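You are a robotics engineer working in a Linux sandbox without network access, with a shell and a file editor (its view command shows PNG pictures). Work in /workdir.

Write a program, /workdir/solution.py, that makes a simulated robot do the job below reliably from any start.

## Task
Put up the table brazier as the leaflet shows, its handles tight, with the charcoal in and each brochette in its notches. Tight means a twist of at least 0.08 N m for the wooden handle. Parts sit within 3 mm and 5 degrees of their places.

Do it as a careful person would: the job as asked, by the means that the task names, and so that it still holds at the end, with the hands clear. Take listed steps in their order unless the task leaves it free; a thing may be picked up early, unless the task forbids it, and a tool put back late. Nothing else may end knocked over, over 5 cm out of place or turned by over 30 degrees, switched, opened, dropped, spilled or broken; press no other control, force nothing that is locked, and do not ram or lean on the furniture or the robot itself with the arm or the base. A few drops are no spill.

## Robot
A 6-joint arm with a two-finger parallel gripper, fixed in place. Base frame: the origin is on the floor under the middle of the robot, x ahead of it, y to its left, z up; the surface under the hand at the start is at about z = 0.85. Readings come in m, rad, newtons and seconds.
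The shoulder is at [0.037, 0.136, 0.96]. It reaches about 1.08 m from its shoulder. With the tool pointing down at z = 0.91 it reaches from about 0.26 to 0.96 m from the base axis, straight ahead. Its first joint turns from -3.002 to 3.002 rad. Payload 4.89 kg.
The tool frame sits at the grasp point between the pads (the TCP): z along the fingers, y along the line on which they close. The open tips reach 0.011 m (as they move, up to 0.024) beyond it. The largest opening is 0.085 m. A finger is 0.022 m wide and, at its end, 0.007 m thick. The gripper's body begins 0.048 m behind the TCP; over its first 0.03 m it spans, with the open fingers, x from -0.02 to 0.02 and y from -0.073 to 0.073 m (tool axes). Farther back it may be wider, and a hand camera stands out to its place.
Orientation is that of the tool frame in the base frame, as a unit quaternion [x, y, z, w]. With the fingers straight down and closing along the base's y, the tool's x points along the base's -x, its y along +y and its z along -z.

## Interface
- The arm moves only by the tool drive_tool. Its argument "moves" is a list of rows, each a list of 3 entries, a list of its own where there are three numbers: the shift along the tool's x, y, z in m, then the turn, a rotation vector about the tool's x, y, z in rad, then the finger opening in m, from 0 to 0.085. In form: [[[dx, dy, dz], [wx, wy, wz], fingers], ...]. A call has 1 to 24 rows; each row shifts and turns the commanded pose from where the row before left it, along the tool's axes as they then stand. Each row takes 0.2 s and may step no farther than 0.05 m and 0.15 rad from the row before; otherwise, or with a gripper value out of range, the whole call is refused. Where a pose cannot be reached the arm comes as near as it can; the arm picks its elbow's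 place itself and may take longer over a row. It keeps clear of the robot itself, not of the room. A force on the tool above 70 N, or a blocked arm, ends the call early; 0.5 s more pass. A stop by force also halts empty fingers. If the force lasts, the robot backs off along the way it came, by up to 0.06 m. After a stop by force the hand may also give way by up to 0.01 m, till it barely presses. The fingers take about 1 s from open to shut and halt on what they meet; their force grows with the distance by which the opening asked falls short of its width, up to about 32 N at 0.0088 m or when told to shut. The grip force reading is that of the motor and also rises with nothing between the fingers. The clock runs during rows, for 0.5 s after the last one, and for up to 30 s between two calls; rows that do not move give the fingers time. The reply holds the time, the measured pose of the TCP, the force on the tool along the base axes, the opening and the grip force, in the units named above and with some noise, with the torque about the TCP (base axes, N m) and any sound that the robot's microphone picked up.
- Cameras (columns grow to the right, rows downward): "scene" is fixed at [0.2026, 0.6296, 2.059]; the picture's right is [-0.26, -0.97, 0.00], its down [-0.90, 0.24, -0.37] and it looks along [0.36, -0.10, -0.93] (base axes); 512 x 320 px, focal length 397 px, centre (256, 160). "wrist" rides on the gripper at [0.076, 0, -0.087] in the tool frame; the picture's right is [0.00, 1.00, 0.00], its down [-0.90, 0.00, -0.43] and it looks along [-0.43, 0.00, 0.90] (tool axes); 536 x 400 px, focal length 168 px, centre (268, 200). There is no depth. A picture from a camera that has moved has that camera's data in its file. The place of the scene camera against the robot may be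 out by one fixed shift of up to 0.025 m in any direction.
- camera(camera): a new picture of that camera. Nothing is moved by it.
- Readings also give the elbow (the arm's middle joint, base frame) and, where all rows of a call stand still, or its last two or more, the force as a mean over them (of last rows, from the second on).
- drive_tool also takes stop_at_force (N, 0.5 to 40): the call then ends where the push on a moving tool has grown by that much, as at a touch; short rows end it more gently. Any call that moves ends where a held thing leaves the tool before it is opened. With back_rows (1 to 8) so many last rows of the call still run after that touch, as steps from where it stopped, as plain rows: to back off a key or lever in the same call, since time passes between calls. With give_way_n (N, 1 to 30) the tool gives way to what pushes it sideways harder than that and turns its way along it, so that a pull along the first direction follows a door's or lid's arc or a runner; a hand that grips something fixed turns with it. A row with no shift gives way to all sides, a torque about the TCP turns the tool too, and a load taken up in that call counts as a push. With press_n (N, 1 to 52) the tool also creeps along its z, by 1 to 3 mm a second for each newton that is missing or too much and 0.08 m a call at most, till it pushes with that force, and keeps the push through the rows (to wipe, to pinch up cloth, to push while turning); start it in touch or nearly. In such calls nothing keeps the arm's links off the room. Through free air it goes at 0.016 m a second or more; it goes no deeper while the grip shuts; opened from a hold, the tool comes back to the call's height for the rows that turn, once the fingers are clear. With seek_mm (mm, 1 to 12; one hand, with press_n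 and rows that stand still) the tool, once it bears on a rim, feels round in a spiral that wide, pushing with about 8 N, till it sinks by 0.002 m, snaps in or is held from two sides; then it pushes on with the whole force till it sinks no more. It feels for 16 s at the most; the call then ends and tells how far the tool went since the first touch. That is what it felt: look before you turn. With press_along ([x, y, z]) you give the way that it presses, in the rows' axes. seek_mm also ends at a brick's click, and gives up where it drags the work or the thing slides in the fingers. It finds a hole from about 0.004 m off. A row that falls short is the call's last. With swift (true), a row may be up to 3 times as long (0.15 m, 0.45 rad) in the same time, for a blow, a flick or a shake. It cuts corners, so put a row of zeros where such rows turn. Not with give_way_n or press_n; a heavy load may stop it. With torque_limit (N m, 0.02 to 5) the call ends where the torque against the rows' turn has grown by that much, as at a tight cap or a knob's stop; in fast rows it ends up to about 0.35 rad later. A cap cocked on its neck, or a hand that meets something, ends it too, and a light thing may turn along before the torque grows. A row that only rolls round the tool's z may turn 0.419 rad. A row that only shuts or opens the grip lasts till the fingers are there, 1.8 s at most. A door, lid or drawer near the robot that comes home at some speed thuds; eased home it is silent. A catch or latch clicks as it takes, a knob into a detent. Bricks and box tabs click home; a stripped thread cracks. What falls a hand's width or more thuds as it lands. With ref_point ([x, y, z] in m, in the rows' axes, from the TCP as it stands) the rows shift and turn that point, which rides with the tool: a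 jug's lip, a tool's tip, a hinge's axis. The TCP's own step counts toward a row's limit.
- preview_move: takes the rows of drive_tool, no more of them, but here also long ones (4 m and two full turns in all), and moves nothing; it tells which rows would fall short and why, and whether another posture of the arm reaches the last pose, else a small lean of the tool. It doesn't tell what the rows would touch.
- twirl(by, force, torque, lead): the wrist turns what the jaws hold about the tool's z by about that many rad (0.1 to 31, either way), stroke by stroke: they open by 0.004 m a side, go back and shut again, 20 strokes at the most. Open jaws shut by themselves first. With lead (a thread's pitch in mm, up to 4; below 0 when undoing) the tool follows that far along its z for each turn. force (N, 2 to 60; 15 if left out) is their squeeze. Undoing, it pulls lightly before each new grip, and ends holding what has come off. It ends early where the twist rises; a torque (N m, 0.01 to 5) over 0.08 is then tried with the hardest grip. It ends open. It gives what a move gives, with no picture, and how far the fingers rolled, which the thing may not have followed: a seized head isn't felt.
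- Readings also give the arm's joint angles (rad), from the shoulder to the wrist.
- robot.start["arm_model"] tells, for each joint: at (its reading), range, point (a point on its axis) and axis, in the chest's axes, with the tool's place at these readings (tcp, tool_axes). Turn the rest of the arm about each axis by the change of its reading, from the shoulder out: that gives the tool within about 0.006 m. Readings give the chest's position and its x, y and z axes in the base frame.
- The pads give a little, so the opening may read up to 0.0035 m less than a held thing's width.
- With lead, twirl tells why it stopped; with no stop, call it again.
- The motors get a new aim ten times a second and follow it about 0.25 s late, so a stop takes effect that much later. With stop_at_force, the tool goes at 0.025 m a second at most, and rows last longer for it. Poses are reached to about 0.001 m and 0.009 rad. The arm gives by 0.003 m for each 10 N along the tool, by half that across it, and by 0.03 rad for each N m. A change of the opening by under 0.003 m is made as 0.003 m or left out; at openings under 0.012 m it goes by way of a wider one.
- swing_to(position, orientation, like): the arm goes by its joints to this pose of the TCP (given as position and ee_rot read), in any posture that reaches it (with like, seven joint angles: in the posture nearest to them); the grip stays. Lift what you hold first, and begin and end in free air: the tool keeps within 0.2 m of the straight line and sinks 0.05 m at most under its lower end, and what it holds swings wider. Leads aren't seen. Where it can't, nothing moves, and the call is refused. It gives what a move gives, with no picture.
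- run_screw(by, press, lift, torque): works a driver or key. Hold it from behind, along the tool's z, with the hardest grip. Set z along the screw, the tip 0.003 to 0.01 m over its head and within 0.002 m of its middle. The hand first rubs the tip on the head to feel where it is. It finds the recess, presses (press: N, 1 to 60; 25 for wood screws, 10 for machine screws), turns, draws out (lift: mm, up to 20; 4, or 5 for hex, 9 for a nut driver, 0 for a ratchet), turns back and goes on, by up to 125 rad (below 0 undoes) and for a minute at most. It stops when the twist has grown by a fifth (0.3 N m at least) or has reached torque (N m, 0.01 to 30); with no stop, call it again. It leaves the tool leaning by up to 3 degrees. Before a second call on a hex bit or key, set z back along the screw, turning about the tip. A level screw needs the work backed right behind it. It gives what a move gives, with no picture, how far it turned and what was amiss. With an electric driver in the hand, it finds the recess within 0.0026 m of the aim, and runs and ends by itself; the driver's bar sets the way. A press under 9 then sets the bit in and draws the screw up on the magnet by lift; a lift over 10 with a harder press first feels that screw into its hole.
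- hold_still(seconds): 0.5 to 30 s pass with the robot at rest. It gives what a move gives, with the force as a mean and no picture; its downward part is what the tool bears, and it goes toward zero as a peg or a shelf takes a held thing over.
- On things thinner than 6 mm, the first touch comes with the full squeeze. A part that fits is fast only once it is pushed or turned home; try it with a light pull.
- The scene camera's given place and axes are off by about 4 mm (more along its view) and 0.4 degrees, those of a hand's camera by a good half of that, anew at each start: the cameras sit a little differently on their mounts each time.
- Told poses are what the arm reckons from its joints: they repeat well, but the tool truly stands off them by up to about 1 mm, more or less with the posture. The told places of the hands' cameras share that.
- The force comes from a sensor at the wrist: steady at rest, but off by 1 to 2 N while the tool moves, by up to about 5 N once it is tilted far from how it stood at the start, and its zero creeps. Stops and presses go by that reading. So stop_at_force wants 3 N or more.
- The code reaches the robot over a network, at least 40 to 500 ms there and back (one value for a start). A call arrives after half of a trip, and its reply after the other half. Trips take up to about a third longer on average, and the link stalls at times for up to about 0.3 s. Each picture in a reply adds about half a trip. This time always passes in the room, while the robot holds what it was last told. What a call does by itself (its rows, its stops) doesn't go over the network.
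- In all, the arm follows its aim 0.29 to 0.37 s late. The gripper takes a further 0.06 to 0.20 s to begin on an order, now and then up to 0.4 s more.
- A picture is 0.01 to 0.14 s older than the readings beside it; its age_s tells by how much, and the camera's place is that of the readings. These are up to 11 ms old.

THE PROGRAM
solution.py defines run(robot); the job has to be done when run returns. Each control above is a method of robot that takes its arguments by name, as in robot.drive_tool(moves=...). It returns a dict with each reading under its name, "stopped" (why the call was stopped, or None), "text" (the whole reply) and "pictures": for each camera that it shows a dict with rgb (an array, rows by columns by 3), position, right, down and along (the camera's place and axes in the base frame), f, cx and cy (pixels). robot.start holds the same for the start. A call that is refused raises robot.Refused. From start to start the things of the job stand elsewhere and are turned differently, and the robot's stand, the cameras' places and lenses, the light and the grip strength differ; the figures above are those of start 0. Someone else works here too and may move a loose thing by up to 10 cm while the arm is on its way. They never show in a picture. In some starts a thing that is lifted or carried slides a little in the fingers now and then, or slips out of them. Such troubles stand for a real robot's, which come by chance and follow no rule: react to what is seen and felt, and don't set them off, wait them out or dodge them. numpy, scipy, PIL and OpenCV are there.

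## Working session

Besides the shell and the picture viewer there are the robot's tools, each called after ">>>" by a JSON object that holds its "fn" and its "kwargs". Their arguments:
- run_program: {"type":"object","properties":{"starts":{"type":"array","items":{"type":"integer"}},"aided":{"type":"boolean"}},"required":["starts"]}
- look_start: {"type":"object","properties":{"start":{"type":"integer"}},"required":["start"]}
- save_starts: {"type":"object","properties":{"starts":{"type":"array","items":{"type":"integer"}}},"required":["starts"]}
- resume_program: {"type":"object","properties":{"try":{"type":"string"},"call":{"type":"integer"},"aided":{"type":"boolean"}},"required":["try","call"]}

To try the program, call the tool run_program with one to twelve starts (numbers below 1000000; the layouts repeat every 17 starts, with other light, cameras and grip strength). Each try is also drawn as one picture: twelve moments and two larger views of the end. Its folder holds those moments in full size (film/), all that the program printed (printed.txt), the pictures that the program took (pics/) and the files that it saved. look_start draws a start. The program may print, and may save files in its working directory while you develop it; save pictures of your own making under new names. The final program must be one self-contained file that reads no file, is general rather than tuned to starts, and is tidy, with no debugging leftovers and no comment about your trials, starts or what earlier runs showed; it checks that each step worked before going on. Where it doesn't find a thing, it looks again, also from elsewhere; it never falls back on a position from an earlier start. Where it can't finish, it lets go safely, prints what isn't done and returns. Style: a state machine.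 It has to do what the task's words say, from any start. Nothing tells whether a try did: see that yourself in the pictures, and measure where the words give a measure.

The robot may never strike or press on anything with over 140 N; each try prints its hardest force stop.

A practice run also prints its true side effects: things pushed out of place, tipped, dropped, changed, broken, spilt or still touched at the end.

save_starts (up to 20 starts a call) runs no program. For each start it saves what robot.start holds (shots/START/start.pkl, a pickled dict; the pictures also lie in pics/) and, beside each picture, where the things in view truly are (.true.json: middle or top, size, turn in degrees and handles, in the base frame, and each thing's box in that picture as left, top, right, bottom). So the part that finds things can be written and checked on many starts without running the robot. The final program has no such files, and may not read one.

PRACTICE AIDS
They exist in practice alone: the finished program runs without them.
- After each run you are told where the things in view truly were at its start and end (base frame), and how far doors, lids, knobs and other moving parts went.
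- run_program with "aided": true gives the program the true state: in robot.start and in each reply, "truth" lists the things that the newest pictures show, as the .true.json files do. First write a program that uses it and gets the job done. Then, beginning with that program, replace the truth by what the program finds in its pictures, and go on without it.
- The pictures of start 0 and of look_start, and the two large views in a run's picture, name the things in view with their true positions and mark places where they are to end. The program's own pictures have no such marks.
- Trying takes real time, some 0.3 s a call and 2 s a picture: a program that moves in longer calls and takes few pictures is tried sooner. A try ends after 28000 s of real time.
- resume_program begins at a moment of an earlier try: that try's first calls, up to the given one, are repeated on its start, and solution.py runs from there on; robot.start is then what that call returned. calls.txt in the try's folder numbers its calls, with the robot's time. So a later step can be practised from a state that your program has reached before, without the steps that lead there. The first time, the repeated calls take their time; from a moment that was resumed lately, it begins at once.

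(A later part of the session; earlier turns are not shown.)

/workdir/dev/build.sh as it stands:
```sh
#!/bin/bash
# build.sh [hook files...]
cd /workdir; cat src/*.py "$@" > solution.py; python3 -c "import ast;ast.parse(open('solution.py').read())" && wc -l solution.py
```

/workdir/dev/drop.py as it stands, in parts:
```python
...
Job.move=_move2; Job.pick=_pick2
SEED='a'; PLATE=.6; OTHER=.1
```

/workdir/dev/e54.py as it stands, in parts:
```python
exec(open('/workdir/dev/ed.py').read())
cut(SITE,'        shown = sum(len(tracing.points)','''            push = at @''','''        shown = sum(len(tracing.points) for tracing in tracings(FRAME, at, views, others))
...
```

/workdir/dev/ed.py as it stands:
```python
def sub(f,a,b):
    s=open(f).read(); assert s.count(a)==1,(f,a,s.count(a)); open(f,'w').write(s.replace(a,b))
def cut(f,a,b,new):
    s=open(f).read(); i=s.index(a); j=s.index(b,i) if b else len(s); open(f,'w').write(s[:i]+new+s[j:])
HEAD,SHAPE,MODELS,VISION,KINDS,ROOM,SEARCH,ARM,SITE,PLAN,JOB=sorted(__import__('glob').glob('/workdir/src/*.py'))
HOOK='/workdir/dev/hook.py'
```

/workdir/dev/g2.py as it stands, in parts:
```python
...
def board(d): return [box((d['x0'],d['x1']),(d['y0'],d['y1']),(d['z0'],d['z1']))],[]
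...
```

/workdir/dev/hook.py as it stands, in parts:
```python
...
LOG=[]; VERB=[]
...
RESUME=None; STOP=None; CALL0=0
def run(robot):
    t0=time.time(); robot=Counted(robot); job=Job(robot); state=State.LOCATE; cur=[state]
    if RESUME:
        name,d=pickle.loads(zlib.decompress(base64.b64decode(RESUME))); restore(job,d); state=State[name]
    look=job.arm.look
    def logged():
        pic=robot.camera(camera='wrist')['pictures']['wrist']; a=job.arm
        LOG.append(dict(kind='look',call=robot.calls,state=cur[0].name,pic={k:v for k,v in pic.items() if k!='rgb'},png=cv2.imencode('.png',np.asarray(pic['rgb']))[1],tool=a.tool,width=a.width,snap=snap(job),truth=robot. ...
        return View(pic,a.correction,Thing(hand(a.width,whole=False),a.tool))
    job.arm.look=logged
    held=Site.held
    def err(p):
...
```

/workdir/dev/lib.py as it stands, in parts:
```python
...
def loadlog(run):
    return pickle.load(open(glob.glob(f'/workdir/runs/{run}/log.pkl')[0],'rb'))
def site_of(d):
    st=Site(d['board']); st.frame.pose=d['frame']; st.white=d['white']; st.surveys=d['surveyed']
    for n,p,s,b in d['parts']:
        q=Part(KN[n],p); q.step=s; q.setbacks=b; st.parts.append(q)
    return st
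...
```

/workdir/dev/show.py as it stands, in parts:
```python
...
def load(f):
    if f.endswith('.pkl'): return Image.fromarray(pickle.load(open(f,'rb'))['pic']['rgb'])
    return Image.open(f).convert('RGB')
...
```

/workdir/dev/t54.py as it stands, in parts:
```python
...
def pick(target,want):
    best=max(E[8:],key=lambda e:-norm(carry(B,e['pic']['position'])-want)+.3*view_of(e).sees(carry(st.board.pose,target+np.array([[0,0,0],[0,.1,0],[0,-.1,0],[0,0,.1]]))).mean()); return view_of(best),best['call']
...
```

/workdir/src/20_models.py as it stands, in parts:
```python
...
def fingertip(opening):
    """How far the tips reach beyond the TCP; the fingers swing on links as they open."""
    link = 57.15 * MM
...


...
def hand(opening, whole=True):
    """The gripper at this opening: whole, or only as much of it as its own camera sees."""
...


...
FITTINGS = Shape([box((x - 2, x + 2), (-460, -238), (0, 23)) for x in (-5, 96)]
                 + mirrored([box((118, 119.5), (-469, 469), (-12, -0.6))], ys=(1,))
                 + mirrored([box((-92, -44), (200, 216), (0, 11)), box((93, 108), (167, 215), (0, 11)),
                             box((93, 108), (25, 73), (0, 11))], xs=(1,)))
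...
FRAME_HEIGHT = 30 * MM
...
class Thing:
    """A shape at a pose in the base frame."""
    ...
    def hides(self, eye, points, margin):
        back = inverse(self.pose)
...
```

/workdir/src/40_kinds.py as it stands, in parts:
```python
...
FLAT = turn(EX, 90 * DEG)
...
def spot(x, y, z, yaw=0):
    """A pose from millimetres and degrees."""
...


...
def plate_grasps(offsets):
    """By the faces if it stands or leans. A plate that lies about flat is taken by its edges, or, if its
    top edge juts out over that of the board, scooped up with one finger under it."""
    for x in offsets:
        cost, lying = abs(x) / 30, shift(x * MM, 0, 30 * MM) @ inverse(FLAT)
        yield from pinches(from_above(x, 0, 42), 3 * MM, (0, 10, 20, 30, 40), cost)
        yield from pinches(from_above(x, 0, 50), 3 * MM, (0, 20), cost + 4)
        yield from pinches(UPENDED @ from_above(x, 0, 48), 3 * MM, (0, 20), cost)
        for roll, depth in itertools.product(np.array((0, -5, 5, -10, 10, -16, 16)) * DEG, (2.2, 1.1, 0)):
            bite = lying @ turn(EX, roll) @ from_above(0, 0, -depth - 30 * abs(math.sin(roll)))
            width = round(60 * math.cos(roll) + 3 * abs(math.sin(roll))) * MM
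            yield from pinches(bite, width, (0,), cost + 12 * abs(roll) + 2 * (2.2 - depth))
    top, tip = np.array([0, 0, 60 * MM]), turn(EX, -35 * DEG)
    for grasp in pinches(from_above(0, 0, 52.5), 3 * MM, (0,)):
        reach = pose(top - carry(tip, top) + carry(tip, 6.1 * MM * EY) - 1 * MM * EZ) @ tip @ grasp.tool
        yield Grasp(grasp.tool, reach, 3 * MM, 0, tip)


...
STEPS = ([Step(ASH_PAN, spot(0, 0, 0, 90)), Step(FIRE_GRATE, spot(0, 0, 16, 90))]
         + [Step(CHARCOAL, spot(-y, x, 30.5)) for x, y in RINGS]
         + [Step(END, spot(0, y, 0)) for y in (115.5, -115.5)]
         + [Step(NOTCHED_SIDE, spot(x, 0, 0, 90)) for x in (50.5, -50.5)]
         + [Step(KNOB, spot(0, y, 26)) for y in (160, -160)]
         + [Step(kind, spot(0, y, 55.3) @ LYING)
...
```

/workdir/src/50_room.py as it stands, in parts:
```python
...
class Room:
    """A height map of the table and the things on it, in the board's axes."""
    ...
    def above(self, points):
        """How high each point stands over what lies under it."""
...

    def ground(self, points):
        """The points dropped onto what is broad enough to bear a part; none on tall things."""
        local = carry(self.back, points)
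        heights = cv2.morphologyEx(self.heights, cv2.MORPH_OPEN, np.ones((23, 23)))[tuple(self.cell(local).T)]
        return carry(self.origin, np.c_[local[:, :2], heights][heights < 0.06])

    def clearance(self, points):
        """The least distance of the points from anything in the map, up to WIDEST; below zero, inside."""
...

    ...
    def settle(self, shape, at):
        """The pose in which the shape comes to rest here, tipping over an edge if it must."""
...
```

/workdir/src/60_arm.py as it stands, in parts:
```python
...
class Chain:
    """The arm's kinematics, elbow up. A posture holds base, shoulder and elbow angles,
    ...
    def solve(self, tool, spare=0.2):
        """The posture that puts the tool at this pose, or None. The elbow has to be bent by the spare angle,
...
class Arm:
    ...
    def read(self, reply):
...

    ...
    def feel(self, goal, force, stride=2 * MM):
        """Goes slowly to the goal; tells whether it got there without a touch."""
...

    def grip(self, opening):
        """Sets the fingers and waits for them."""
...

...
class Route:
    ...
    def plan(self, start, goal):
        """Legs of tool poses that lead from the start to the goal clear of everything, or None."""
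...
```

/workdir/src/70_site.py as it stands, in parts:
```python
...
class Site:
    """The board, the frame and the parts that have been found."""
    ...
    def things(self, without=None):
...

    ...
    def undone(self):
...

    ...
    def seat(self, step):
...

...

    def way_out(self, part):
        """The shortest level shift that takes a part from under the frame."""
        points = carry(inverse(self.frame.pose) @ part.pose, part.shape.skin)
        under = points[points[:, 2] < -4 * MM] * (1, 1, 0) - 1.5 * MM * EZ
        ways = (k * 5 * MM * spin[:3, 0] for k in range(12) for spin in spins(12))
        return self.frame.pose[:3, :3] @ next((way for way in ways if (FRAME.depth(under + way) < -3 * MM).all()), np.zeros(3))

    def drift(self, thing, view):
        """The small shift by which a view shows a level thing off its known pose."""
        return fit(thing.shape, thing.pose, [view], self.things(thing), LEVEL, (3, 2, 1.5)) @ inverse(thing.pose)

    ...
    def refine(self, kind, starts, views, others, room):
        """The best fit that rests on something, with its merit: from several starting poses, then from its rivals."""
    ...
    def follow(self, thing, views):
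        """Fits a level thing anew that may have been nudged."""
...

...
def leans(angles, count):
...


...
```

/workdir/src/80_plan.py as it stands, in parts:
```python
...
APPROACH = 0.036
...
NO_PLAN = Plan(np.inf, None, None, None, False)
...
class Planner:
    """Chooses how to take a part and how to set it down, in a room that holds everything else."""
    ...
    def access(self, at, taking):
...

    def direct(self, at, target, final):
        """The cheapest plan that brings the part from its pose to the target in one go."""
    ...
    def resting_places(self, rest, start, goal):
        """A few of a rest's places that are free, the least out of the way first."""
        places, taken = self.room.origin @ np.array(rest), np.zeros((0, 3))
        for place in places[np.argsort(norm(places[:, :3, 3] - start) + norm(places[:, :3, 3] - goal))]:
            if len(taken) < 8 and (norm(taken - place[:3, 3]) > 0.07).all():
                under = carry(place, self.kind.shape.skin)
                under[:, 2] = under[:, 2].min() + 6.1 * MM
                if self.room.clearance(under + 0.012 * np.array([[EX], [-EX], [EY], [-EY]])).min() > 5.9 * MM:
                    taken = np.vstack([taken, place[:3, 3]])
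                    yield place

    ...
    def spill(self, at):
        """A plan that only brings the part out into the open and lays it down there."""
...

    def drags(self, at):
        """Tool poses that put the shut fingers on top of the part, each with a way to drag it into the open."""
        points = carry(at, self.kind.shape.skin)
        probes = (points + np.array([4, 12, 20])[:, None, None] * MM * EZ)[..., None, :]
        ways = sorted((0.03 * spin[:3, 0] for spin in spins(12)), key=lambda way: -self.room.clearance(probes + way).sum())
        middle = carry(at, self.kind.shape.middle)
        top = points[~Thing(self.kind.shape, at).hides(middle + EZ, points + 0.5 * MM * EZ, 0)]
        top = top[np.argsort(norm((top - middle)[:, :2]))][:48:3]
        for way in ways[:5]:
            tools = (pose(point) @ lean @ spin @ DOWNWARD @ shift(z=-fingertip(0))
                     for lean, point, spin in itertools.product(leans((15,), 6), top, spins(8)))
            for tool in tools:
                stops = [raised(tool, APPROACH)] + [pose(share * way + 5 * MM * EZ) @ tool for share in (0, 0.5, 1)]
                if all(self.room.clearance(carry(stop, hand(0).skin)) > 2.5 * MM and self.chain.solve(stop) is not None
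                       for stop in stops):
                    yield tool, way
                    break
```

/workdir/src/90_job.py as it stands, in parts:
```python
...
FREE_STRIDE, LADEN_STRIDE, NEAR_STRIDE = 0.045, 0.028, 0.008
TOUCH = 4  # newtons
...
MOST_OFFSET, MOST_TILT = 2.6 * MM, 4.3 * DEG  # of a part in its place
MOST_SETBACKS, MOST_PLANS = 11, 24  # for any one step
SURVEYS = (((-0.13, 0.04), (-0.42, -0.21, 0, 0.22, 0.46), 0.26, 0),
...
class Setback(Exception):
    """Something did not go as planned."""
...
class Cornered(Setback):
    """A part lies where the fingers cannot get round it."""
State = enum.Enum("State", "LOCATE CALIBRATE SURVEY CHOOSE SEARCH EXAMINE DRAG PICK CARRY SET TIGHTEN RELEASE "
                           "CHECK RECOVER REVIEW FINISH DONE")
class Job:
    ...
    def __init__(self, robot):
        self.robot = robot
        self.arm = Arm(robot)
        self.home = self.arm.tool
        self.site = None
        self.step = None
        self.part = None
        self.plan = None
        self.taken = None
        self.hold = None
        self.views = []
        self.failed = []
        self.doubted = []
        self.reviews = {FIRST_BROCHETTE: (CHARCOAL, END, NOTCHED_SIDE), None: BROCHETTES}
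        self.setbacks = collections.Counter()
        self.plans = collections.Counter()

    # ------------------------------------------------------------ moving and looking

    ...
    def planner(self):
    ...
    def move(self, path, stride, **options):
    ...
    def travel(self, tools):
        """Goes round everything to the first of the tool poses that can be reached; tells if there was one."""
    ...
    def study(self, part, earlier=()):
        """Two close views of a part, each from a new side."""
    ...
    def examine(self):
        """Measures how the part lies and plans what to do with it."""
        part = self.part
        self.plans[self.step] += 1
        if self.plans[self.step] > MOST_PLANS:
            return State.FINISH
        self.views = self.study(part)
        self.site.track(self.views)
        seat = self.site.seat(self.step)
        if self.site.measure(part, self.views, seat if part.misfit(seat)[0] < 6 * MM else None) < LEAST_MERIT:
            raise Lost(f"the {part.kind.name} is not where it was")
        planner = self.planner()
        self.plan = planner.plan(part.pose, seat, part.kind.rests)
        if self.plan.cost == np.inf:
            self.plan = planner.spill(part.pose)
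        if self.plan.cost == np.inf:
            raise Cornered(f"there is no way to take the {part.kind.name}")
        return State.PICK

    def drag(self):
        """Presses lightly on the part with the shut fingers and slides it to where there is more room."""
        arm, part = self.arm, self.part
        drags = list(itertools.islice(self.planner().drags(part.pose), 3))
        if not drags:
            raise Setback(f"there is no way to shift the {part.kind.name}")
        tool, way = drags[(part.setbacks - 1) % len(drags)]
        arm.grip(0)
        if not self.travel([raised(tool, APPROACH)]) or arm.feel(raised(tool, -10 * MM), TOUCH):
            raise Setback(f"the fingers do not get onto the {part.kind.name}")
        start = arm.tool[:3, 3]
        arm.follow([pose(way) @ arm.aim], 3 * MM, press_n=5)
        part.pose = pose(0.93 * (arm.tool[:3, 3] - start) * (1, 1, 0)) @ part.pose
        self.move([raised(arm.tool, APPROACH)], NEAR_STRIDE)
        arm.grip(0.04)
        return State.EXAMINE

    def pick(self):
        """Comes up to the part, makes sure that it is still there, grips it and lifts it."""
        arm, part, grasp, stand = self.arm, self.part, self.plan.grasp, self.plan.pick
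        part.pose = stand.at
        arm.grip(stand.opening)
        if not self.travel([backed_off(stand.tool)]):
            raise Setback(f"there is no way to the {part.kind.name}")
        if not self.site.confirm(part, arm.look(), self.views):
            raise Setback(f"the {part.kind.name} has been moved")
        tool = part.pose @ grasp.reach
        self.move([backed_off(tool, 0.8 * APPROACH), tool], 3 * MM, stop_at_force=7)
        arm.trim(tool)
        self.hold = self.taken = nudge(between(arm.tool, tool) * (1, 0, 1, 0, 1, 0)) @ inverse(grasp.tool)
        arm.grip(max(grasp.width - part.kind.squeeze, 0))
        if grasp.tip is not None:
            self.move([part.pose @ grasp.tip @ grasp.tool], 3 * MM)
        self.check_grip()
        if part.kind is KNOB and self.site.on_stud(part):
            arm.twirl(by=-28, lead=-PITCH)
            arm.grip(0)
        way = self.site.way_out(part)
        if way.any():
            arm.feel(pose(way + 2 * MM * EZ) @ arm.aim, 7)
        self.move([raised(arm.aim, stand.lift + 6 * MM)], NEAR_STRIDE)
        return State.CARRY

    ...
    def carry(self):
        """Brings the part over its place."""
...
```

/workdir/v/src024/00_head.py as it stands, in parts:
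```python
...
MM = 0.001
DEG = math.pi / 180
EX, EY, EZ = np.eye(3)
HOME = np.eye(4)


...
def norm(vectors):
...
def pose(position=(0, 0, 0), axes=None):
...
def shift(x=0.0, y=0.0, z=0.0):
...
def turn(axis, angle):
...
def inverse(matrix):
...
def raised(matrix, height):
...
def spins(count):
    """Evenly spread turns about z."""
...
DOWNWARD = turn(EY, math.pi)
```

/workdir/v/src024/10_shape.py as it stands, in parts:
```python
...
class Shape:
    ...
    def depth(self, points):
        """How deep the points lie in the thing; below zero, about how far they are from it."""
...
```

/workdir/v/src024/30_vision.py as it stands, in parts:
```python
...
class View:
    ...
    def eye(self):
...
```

```bash
cd /workdir && python3 - <<'E'
exec(open('dev/ed.py').read())
cut(SITE,"    def way_out(self, part):","    def drift(self",'''    def slides(self, part, way):
        """Whether a part can be slid by a level shift; a slanting one rides up what it leans on."""
        normal = part.pose[:3, np.abs(part.pose[2, :3]).argmax()]
        way = way + max(-(normal @ way) / normal[2], 0) * EZ
        points = carry(part.pose, part.shape.skin) + np.linspace(0, 1, 16)[:, None, None] * way
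        for thing in (self.board, *self.things(part)):
            if norm(thing.middle - part.middle) < thing.shape.radius + part.shape.radius + norm(way):
                depths = thing.shape.depth(carry(inverse(thing.pose), points).reshape(-1, 3)).reshape(16, -1).max(1)
                if depths.max() > max(depths[0], 0) + 0.8 * MM:
                    return False
        return True

''')
sub(HEAD,"HOME = np.eye(4)\n","AROUND = np.array([[EX], [-EX], [EY], [-EY]])\nHOME = np.eye(4)\n")
sub(ROOM,"    def ground(self, points):",'''    def cover(self, points):
        """The share of the points that lie well under something broad."""
        return (self.above(points + 4 * MM * AROUND).max(0) < -14 * MM).mean()

    def ground(self, points):''')
sub(PLAN,"under + 0.012 * np.array([[EX], [-EX], [EY], [-EY]])","under + 0.012 * AROUND")
cut(PLAN,"    def drags(self, at):",None,'''    def drags(self, at, slides):
        """Ways to drag the part to where it is easier to take, best first, each with a pose of the tool
        that puts the shut fingers on top of it."""
        shape, rated = self.kind.shape, []
        for spin in spins(36):
            for way in itertools.takewhile(slides, np.outer((0.022, 0.045, 0.08), spin[:3, 0])):
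                cover = self.room.cover(carry(at, shape.skin) + way)
                picks = self.access(self.room.settle(shape, pose(way) @ at), True)
                cost = 20 + 10 * cover if cover else min((self.costs + picks.bounds.min(0)).min(), 20)
                rated.append((cost + 12 * norm(way) + 18 * way[0], way))
        points, middle = carry(at, shape.skin), carry(at, shape.middle)
        top = points[~Thing(shape, at).hides(middle + EZ, points + 0.5 * MM * EZ, 0)]
        top = top[np.argsort(norm((top - middle)[:, :2]))][:48:3]
        tools = [pose(point) @ lean @ spin @ DOWNWARD @ shift(z=-fingertip(0))
                 for lean, point, spin in itertools.product(leans((15,), 6), top, spins(8))]
        for _, way in sorted(rated, key=lambda item: item[0]):
            for tool in tools:
                stops = [pose(share * way + 5 * MM * EZ) @ tool for share in (0, 0.3, 0.65, 1)] + [raised(tool, APPROACH)]
                if all(self.room.clearance(carry(stop, hand(0).skin)) > 2.5 * MM and self.chain.solve(stop) is not None
                       for stop in stops):
                    yield tool, way
                    break
''')
sub(JOB,'''        way = self.site.way_out(part)
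        if way.any():
            arm.feel(pose(way + 2 * MM * EZ) @ arm.aim, 7)
''','')
sub(JOB,'''        planner = self.planner()
        self.plan = planner.plan(''','''        planner = self.planner()
        if planner.room.cover(carry(part.pose, part.shape.skin)) and self.drags[self.step] < MOST_DRAGS:
            raise Cornered(f"the {part.kind.name} lies under something")
        self.plan = planner.plan(''')
cut(JOB,'        arm, part = self.arm, self.part\n        drags = list(','    def pick(self):','''        arm, site, part = self.arm, self.site, self.part
        self.drags[self.step] += 1
        drags = self.planner().drags(part.pose, functools.partial(site.slides, part))
        drags = list(itertools.islice(drags, 1 + 2 * (self.drags[self.step] // 3)))
        if not drags:
            self.drags[self.step] = MOST_DRAGS
            raise Setback(f"there is no way to shift the {part.kind.name}")
        tool, way = drags[-1]
        arm.grip(0)
        if not self.travel([raised(tool, APPROACH)]) or arm.feel(raised(tool, -10 * MM), TOUCH):
            raise Setback(f"the fingers do not get onto the {part.kind.name}")
        start = arm.tool[:3, 3]
        arm.follow([pose(way) @ arm.aim], 3 * MM, press_n=5)
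        way, room = (arm.tool[:3, 3] - start) * (1, 1, 0), site.room(part)
        starts = [room.settle(part.shape, pose(share * way) @ part.pose) for share in (0.93, 0.7, 0.45, 0.2)] + [part.pose]
        part.pose = starts[0]
        self.move([raised(arm.tool, APPROACH)], NEAR_STRIDE)
        arm.grip(0.04)
        part.pose = site.refine(part.kind, starts, self.study(part), site.things(part), room)[1]
        return State.EXAMINE

''')
sub(JOB,"MOST_SETBACKS, MOST_PLANS = 11, 24  # for any one step","MOST_SETBACKS, MOST_PLANS, MOST_DRAGS = 14, 28, 6  # for any one step")
sub(JOB,"        self.plans = collections.Counter()\n","        self.plans = collections.Counter()\n        self.drags = collections.Counter()\n")
sub(KINDS,"""        for roll, depth in itertools.product(np.array((0, -5, 5, -10, 10, -16, 16)) * DEG, (2.2, 1.1, 0)):
""","""        for roll, depth in itertools.product(np.array((0, -5, 5, -10, 10, -16, 16)) * DEG, (2.2, 1.1, 0) * (abs(x) < 40)):
""")
E
cat > dev/t60.py <<'E'
exec(open('/workdir/dev/lib.py').read())
def case(name,s,st,p):
    ch=Chain(pickle.load(open(f'/workdir/shots/{s if s not in (13,14) else 1}/start.pkl','rb'))); B=inverse(st.board.pose); out=[name,str((carry(B,p.middle)*1e3).astype(int))]; t=time.time()
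    step=next(i for i in st.undone() if STEPS[i].kind is p.kind)
    for k in range(4):
        P=Planner(ch,st.room(p),p.kind); cov=P.room.cover(carry(p.pose,p.shape.skin)); pl=NO_PLAN
        if not cov:
            pl=P.plan(p.pose,st.seat(step),p.kind.rests)
            if pl.cost==np.inf: pl=P.spill(p.pose)
        if pl.cost<np.inf: out.append('plan %.1f w%.0f off%.0f'%(pl.cost,pl.grasp.width*1e3,pl.grasp.tool[0,3]*1e3)); break
        d=next(P.drags(p.pose,functools.partial(st.slides,p)),None)
        if d is None: out.append('NO DRAG cov %.2f'%cov); break
        out.append('%sdrag %s'%('cov ' if cov else '',(d[1][:2]*1e3).astype(int))); new=pose(.93*d[1])@p.pose; p.pose=new if P.room.cover(carry(new,p.shape.skin)) else P.room.settle(p.shape,new)
    if len(out)>3 or 'plan' not in out[-1] or 'v' in sys.argv: print(*out,'%.0fs'%(time.time()-t),flush=True)
if sys.argv[1]=='0':
  for f in sorted(glob.glob('/workdir/v/found/*.pkl')):
    run,call,d,n0=pickle.load(open(f,'rb')); st=site_of(d)
    for p in st.parts[n0:]: case(run+' %d'%call,int(run.split('start')[1]),st,p)
else:
  for run in ('024_start8','024_start4','024_start15'):
    L=loadlog(run); e=next(x for x in L if x['kind']=='state' and x['state']=='EXAMINE' and x['snap']['step']==11)
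    for at in [spot(151,y,-10.5,90)@shift(y=30*MM)@FLAT for y in (120,75,-120)]+[spot(139,y,-3.5,90)@turn(EX,-15*DEG)@shift(y=30*MM)@FLAT for y in (120,-120)]+[spot(60,0,1.5,90)@shift(y=30*MM)@FLAT,spot(-88,0,1.5,90)@shift(y=30*MM)@FLAT]:
        st=site_of(e['snap']); p=st.parts[e['snap']['part']]; p.pose=st.board.pose@at; case(run,int(run.split('start')[1]),st,p)
E
(timeout 550 python3 dev/t60.py 0 > v/a.txt 2>&1 &  timeout 550 python3 dev/t60.py 1 v > v/b.txt 2>&1; wait); cat v/a.txt v/b.txt
```

```text
018_start12 633 [-94  40   1] drag [-80   0] plan 7.2 w60 off-0 16s
018_start7 517 [-88 -41   1] drag [-80   0] plan 9.5 w60 off-0 12s
024_start15 361 [81 80 11] cov drag [ 3 21] cov drag [15 42] plan 10.9 w60 off-0 11s
024_start16 286 [-67 157   1] drag [-80   0] plan 7.0 w60 off-15 3s
024_start1 377 [45  0 60] cov drag [21  3] plan 3.2 w3 off34 6s
024_start5 351 [-69 152   1] drag [-80   0] plan 7.0 w60 off-15 3s
024_start8 467 [83 90 12] cov drag [13 78] cov drag [ 3 21] plan 9.0 w60 off-34 17s
024_start8 599 [ 70 154  14] drag [-69  40] plan 12.6 w3 off-68 5s
024_start8 [150 120 -10] cov drag [  0 -80] drag [ 0 22] plan 13.6 w60 off-34 26s
024_start8 [150  75 -10] cov drag [ 13 -78] plan 13.3 w60 off34 13s
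024_start8 [ 150 -120  -10] drag [ 14 -16] plan 13.2 w60 off34 14s
024_start8 [138 120  -3] cov drag [  0 -80] plan 8.7 w60 off-34 2s
024_start8 [ 138 -120   -3] drag [  0 -80] drag [-44  -7] plan 4.2 w60 off-0 27s
024_start8 [59  0  1] NO DRAG cov 0.23 4s
024_start8 [-87   0   1] drag [-80   0] plan 13.3 w60 off34 15s
024_start4 [150 120 -10] NO DRAG cov 0.13 21s
024_start4 [150  75 -10] cov drag [ 13 -78] drag [ 14 -16] drag [-3 21] drag [ -3 -21] 32s
024_start4 [ 150 -120  -10] drag [ 14 -16] drag [ 3 21] drag [  0 -22] drag [ 0 22] 30s
024_start4 [138 120  -3] NO DRAG cov 0.11 2s
024_start4 [ 138 -120   -3] drag [  0 -80] drag [ 0 45] drag [28 34] drag [  0 -22] 31s
024_start4 [59  0  1] NO DRAG cov 0.23 2s
024_start4 [-88   0   1] drag [-80   0] plan 17.6 w60 off-34 8s
024_start15 [151 119 -10] cov drag [  0 -45] cov drag [ 13 -78] plan 12.3 w60 off34 12s
024_start15 [151  74 -10] cov drag [ 13 -78] plan 12.3 w60 off34 8s
024_start15 [ 150 -119  -10] drag [ 14 -16] plan 12.3 w60 off34 9s
024_start15 [138 119  -3] cov drag [  0 -80] plan 8.7 w60 off-34 2s
024_start15 [ 138 -119   -3] drag [  0 -80] drag [-42  15] plan 4.4 w60 off-0 14s
024_start15 [59  0  1] NO DRAG cov 0.23 2s
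024_start15 [-88   0   1] drag [-80   0] plan 12.4 w60 off34 7s
```

```bash
cd /workdir && python3 - <<'E'
exec(open('dev/ed.py').read())
sub(ROOM,'''        """The share of the points that lie well under something broad."""
        return (self.above(points + 4 * MM * AROUND).max(0) < -14 * MM).mean()
''','''        """The share of the points that lie low down and well under something broad."""
        low = carry(self.back, points)[:, 2] < FRAME_HEIGHT - 6 * MM
        return (low & (self.above(points + 4 * MM * AROUND).max(0) < -14 * MM)).mean()
''')
sub(PLAN,'''(0.022, 0.045, 0.08), spin[:3, 0])):
                cover = self.room.cover(carry(at, shape.skin) + way)
                picks = self.access(self.room.settle(shape, pose(way) @ at), True)
                cost = 20 + 10 * cover if cover else min((self.costs + picks.bounds.min(0)).min(), 20)
''','''(0.022, 0.045, 0.08, 0.14), spin[:3, 0])):
                cover = self.room.cover(carry(at, shape.skin) + 0.9 * way)
                moved = self.room.settle(shape, pose(0.9 * way) @ at)
                cost = 25 + 10 * cover if cover else min(self.direct(moved, raised(moved, 0.05), False).cost, 25)
''')
sub(PLAN,"itertools.product(leans((15,), 6), top, spins(8))]","itertools.product(leans((15, 30), 6), top, spins(8))]")
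E
(timeout 560 python3 dev/t60.py 0 > v/a.txt 2>&1 &  timeout 560 python3 dev/t60.py 1 v > v/b.txt 2>&1; wait); cat v/a.txt v/b.txt
```

```text
018_start12 633 [-94  40   1] drag [-140    0] plan 7.2 w60 off-0 24s
018_start7 517 [-88 -41   1] drag [-140    0] plan 6.9 w60 off-0 17s
024_start15 361 [81 80 11] cov drag [ 3 21] cov drag [13 78] plan 5.5 w60 off-34 12s
024_start16 286 [-67 157   1] drag [-140    0] plan 7.0 w60 off-0 3s
024_start5 351 [-69 152   1] drag [-140    0] plan 7.0 w60 off-0 4s
024_start8 467 [83 90 12] cov drag [ 3 21] cov drag [15 42] plan 10.8 w59 off-0 16s
024_start8 599 [ 70 154  14] drag [  7 -20] drag [ 61 -51] plan 13.6 w60 off34 9s
024_start8 [150 120 -10] cov drag [  24 -137] plan 7.1 w60 off34 15s
024_start8 [150  75 -10] cov drag [ 13 -78] plan 13.3 w60 off34 15s
024_start8 [ 150 -120  -10] drag [ 16 -14] plan 13.6 w60 off-0 23s
024_start8 [138 120  -3] cov drag [   0 -140] plan 5.9 w60 off-0 2s
024_start8 [ 138 -120   -3] drag [  0 -22] plan 5.0 w60 off-0 4s
024_start8 [59  0  1] NO DRAG cov 0.23 7s
024_start8 [-87   0   1] drag [-140    0] plan 7.1 w60 off34 22s
024_start4 [150 120 -10] cov drag [  0 -80] drag [ 0 22] drag [ 3 21] plan 8.9 w60 off-0 37s
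024_start4 [150  75 -10] cov drag [  0 -22] drag [  0 -22] drag [ 0 22] drag [  0 -22] 31s
024_start4 [ 150 -120  -10] drag [ 0 22] drag [ 0 22] drag [ 0 22] drag [ 0 22] 39s
024_start4 [138 120  -3] cov drag [  0 -80] drag [ 0 22] drag [ -3 -21] drag [-22   0] 41s
024_start4 [ 138 -120   -3] drag [ 0 22] drag [ 0 22] drag [ 0 22] drag [ 0 22] 31s
024_start4 [59  0  1] NO DRAG cov 0.23 5s
024_start4 [-88   0   1] drag [-140    0] plan 11.1 w60 off-0 14s
024_start15 [151 119 -10] cov drag [  0 -80] drag [ 14 -16] plan 16.6 w60 off-0 16s
024_start15 [151  74 -10] cov drag [ 27 -75] plan 7.2 w60 off34 8s
024_start15 [ 150 -119  -10] drag [ 16 -14] plan 13.2 w60 off-0 12s
024_start15 [138 119  -3] cov drag [   0 -140] plan 5.9 w60 off-0 2s
024_start15 [ 138 -119   -3] drag [  0 -22] plan 4.9 w60 off-0 3s
024_start15 [59  0  1] NO DRAG cov 0.23 5s
024_start15 [-88   0   1] drag [-140    0] plan 7.2 w60 off34 13s
```

```bash
cd /workdir && python3 - <<'E'
exec(open('dev/ed.py').read())
sub(HOOK,"    if RESUME:\n","    LOG.append(dict(kind='start',call=0,state='',snap=None,start={k:robot.start[k] for k in ('arm_model','chest position')}))\n    if RESUME:\n")
sub('dev/drop.py',"SEED='a'; PLATE=.6; OTHER=.1","SEED='b'; PLATE=.3; OTHER=.1")
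E
dev/build.sh dev/hook.py dev/drop.py; rm -rf v/src026; cp -r src v/src026
```

```text
2121 solution.py
```

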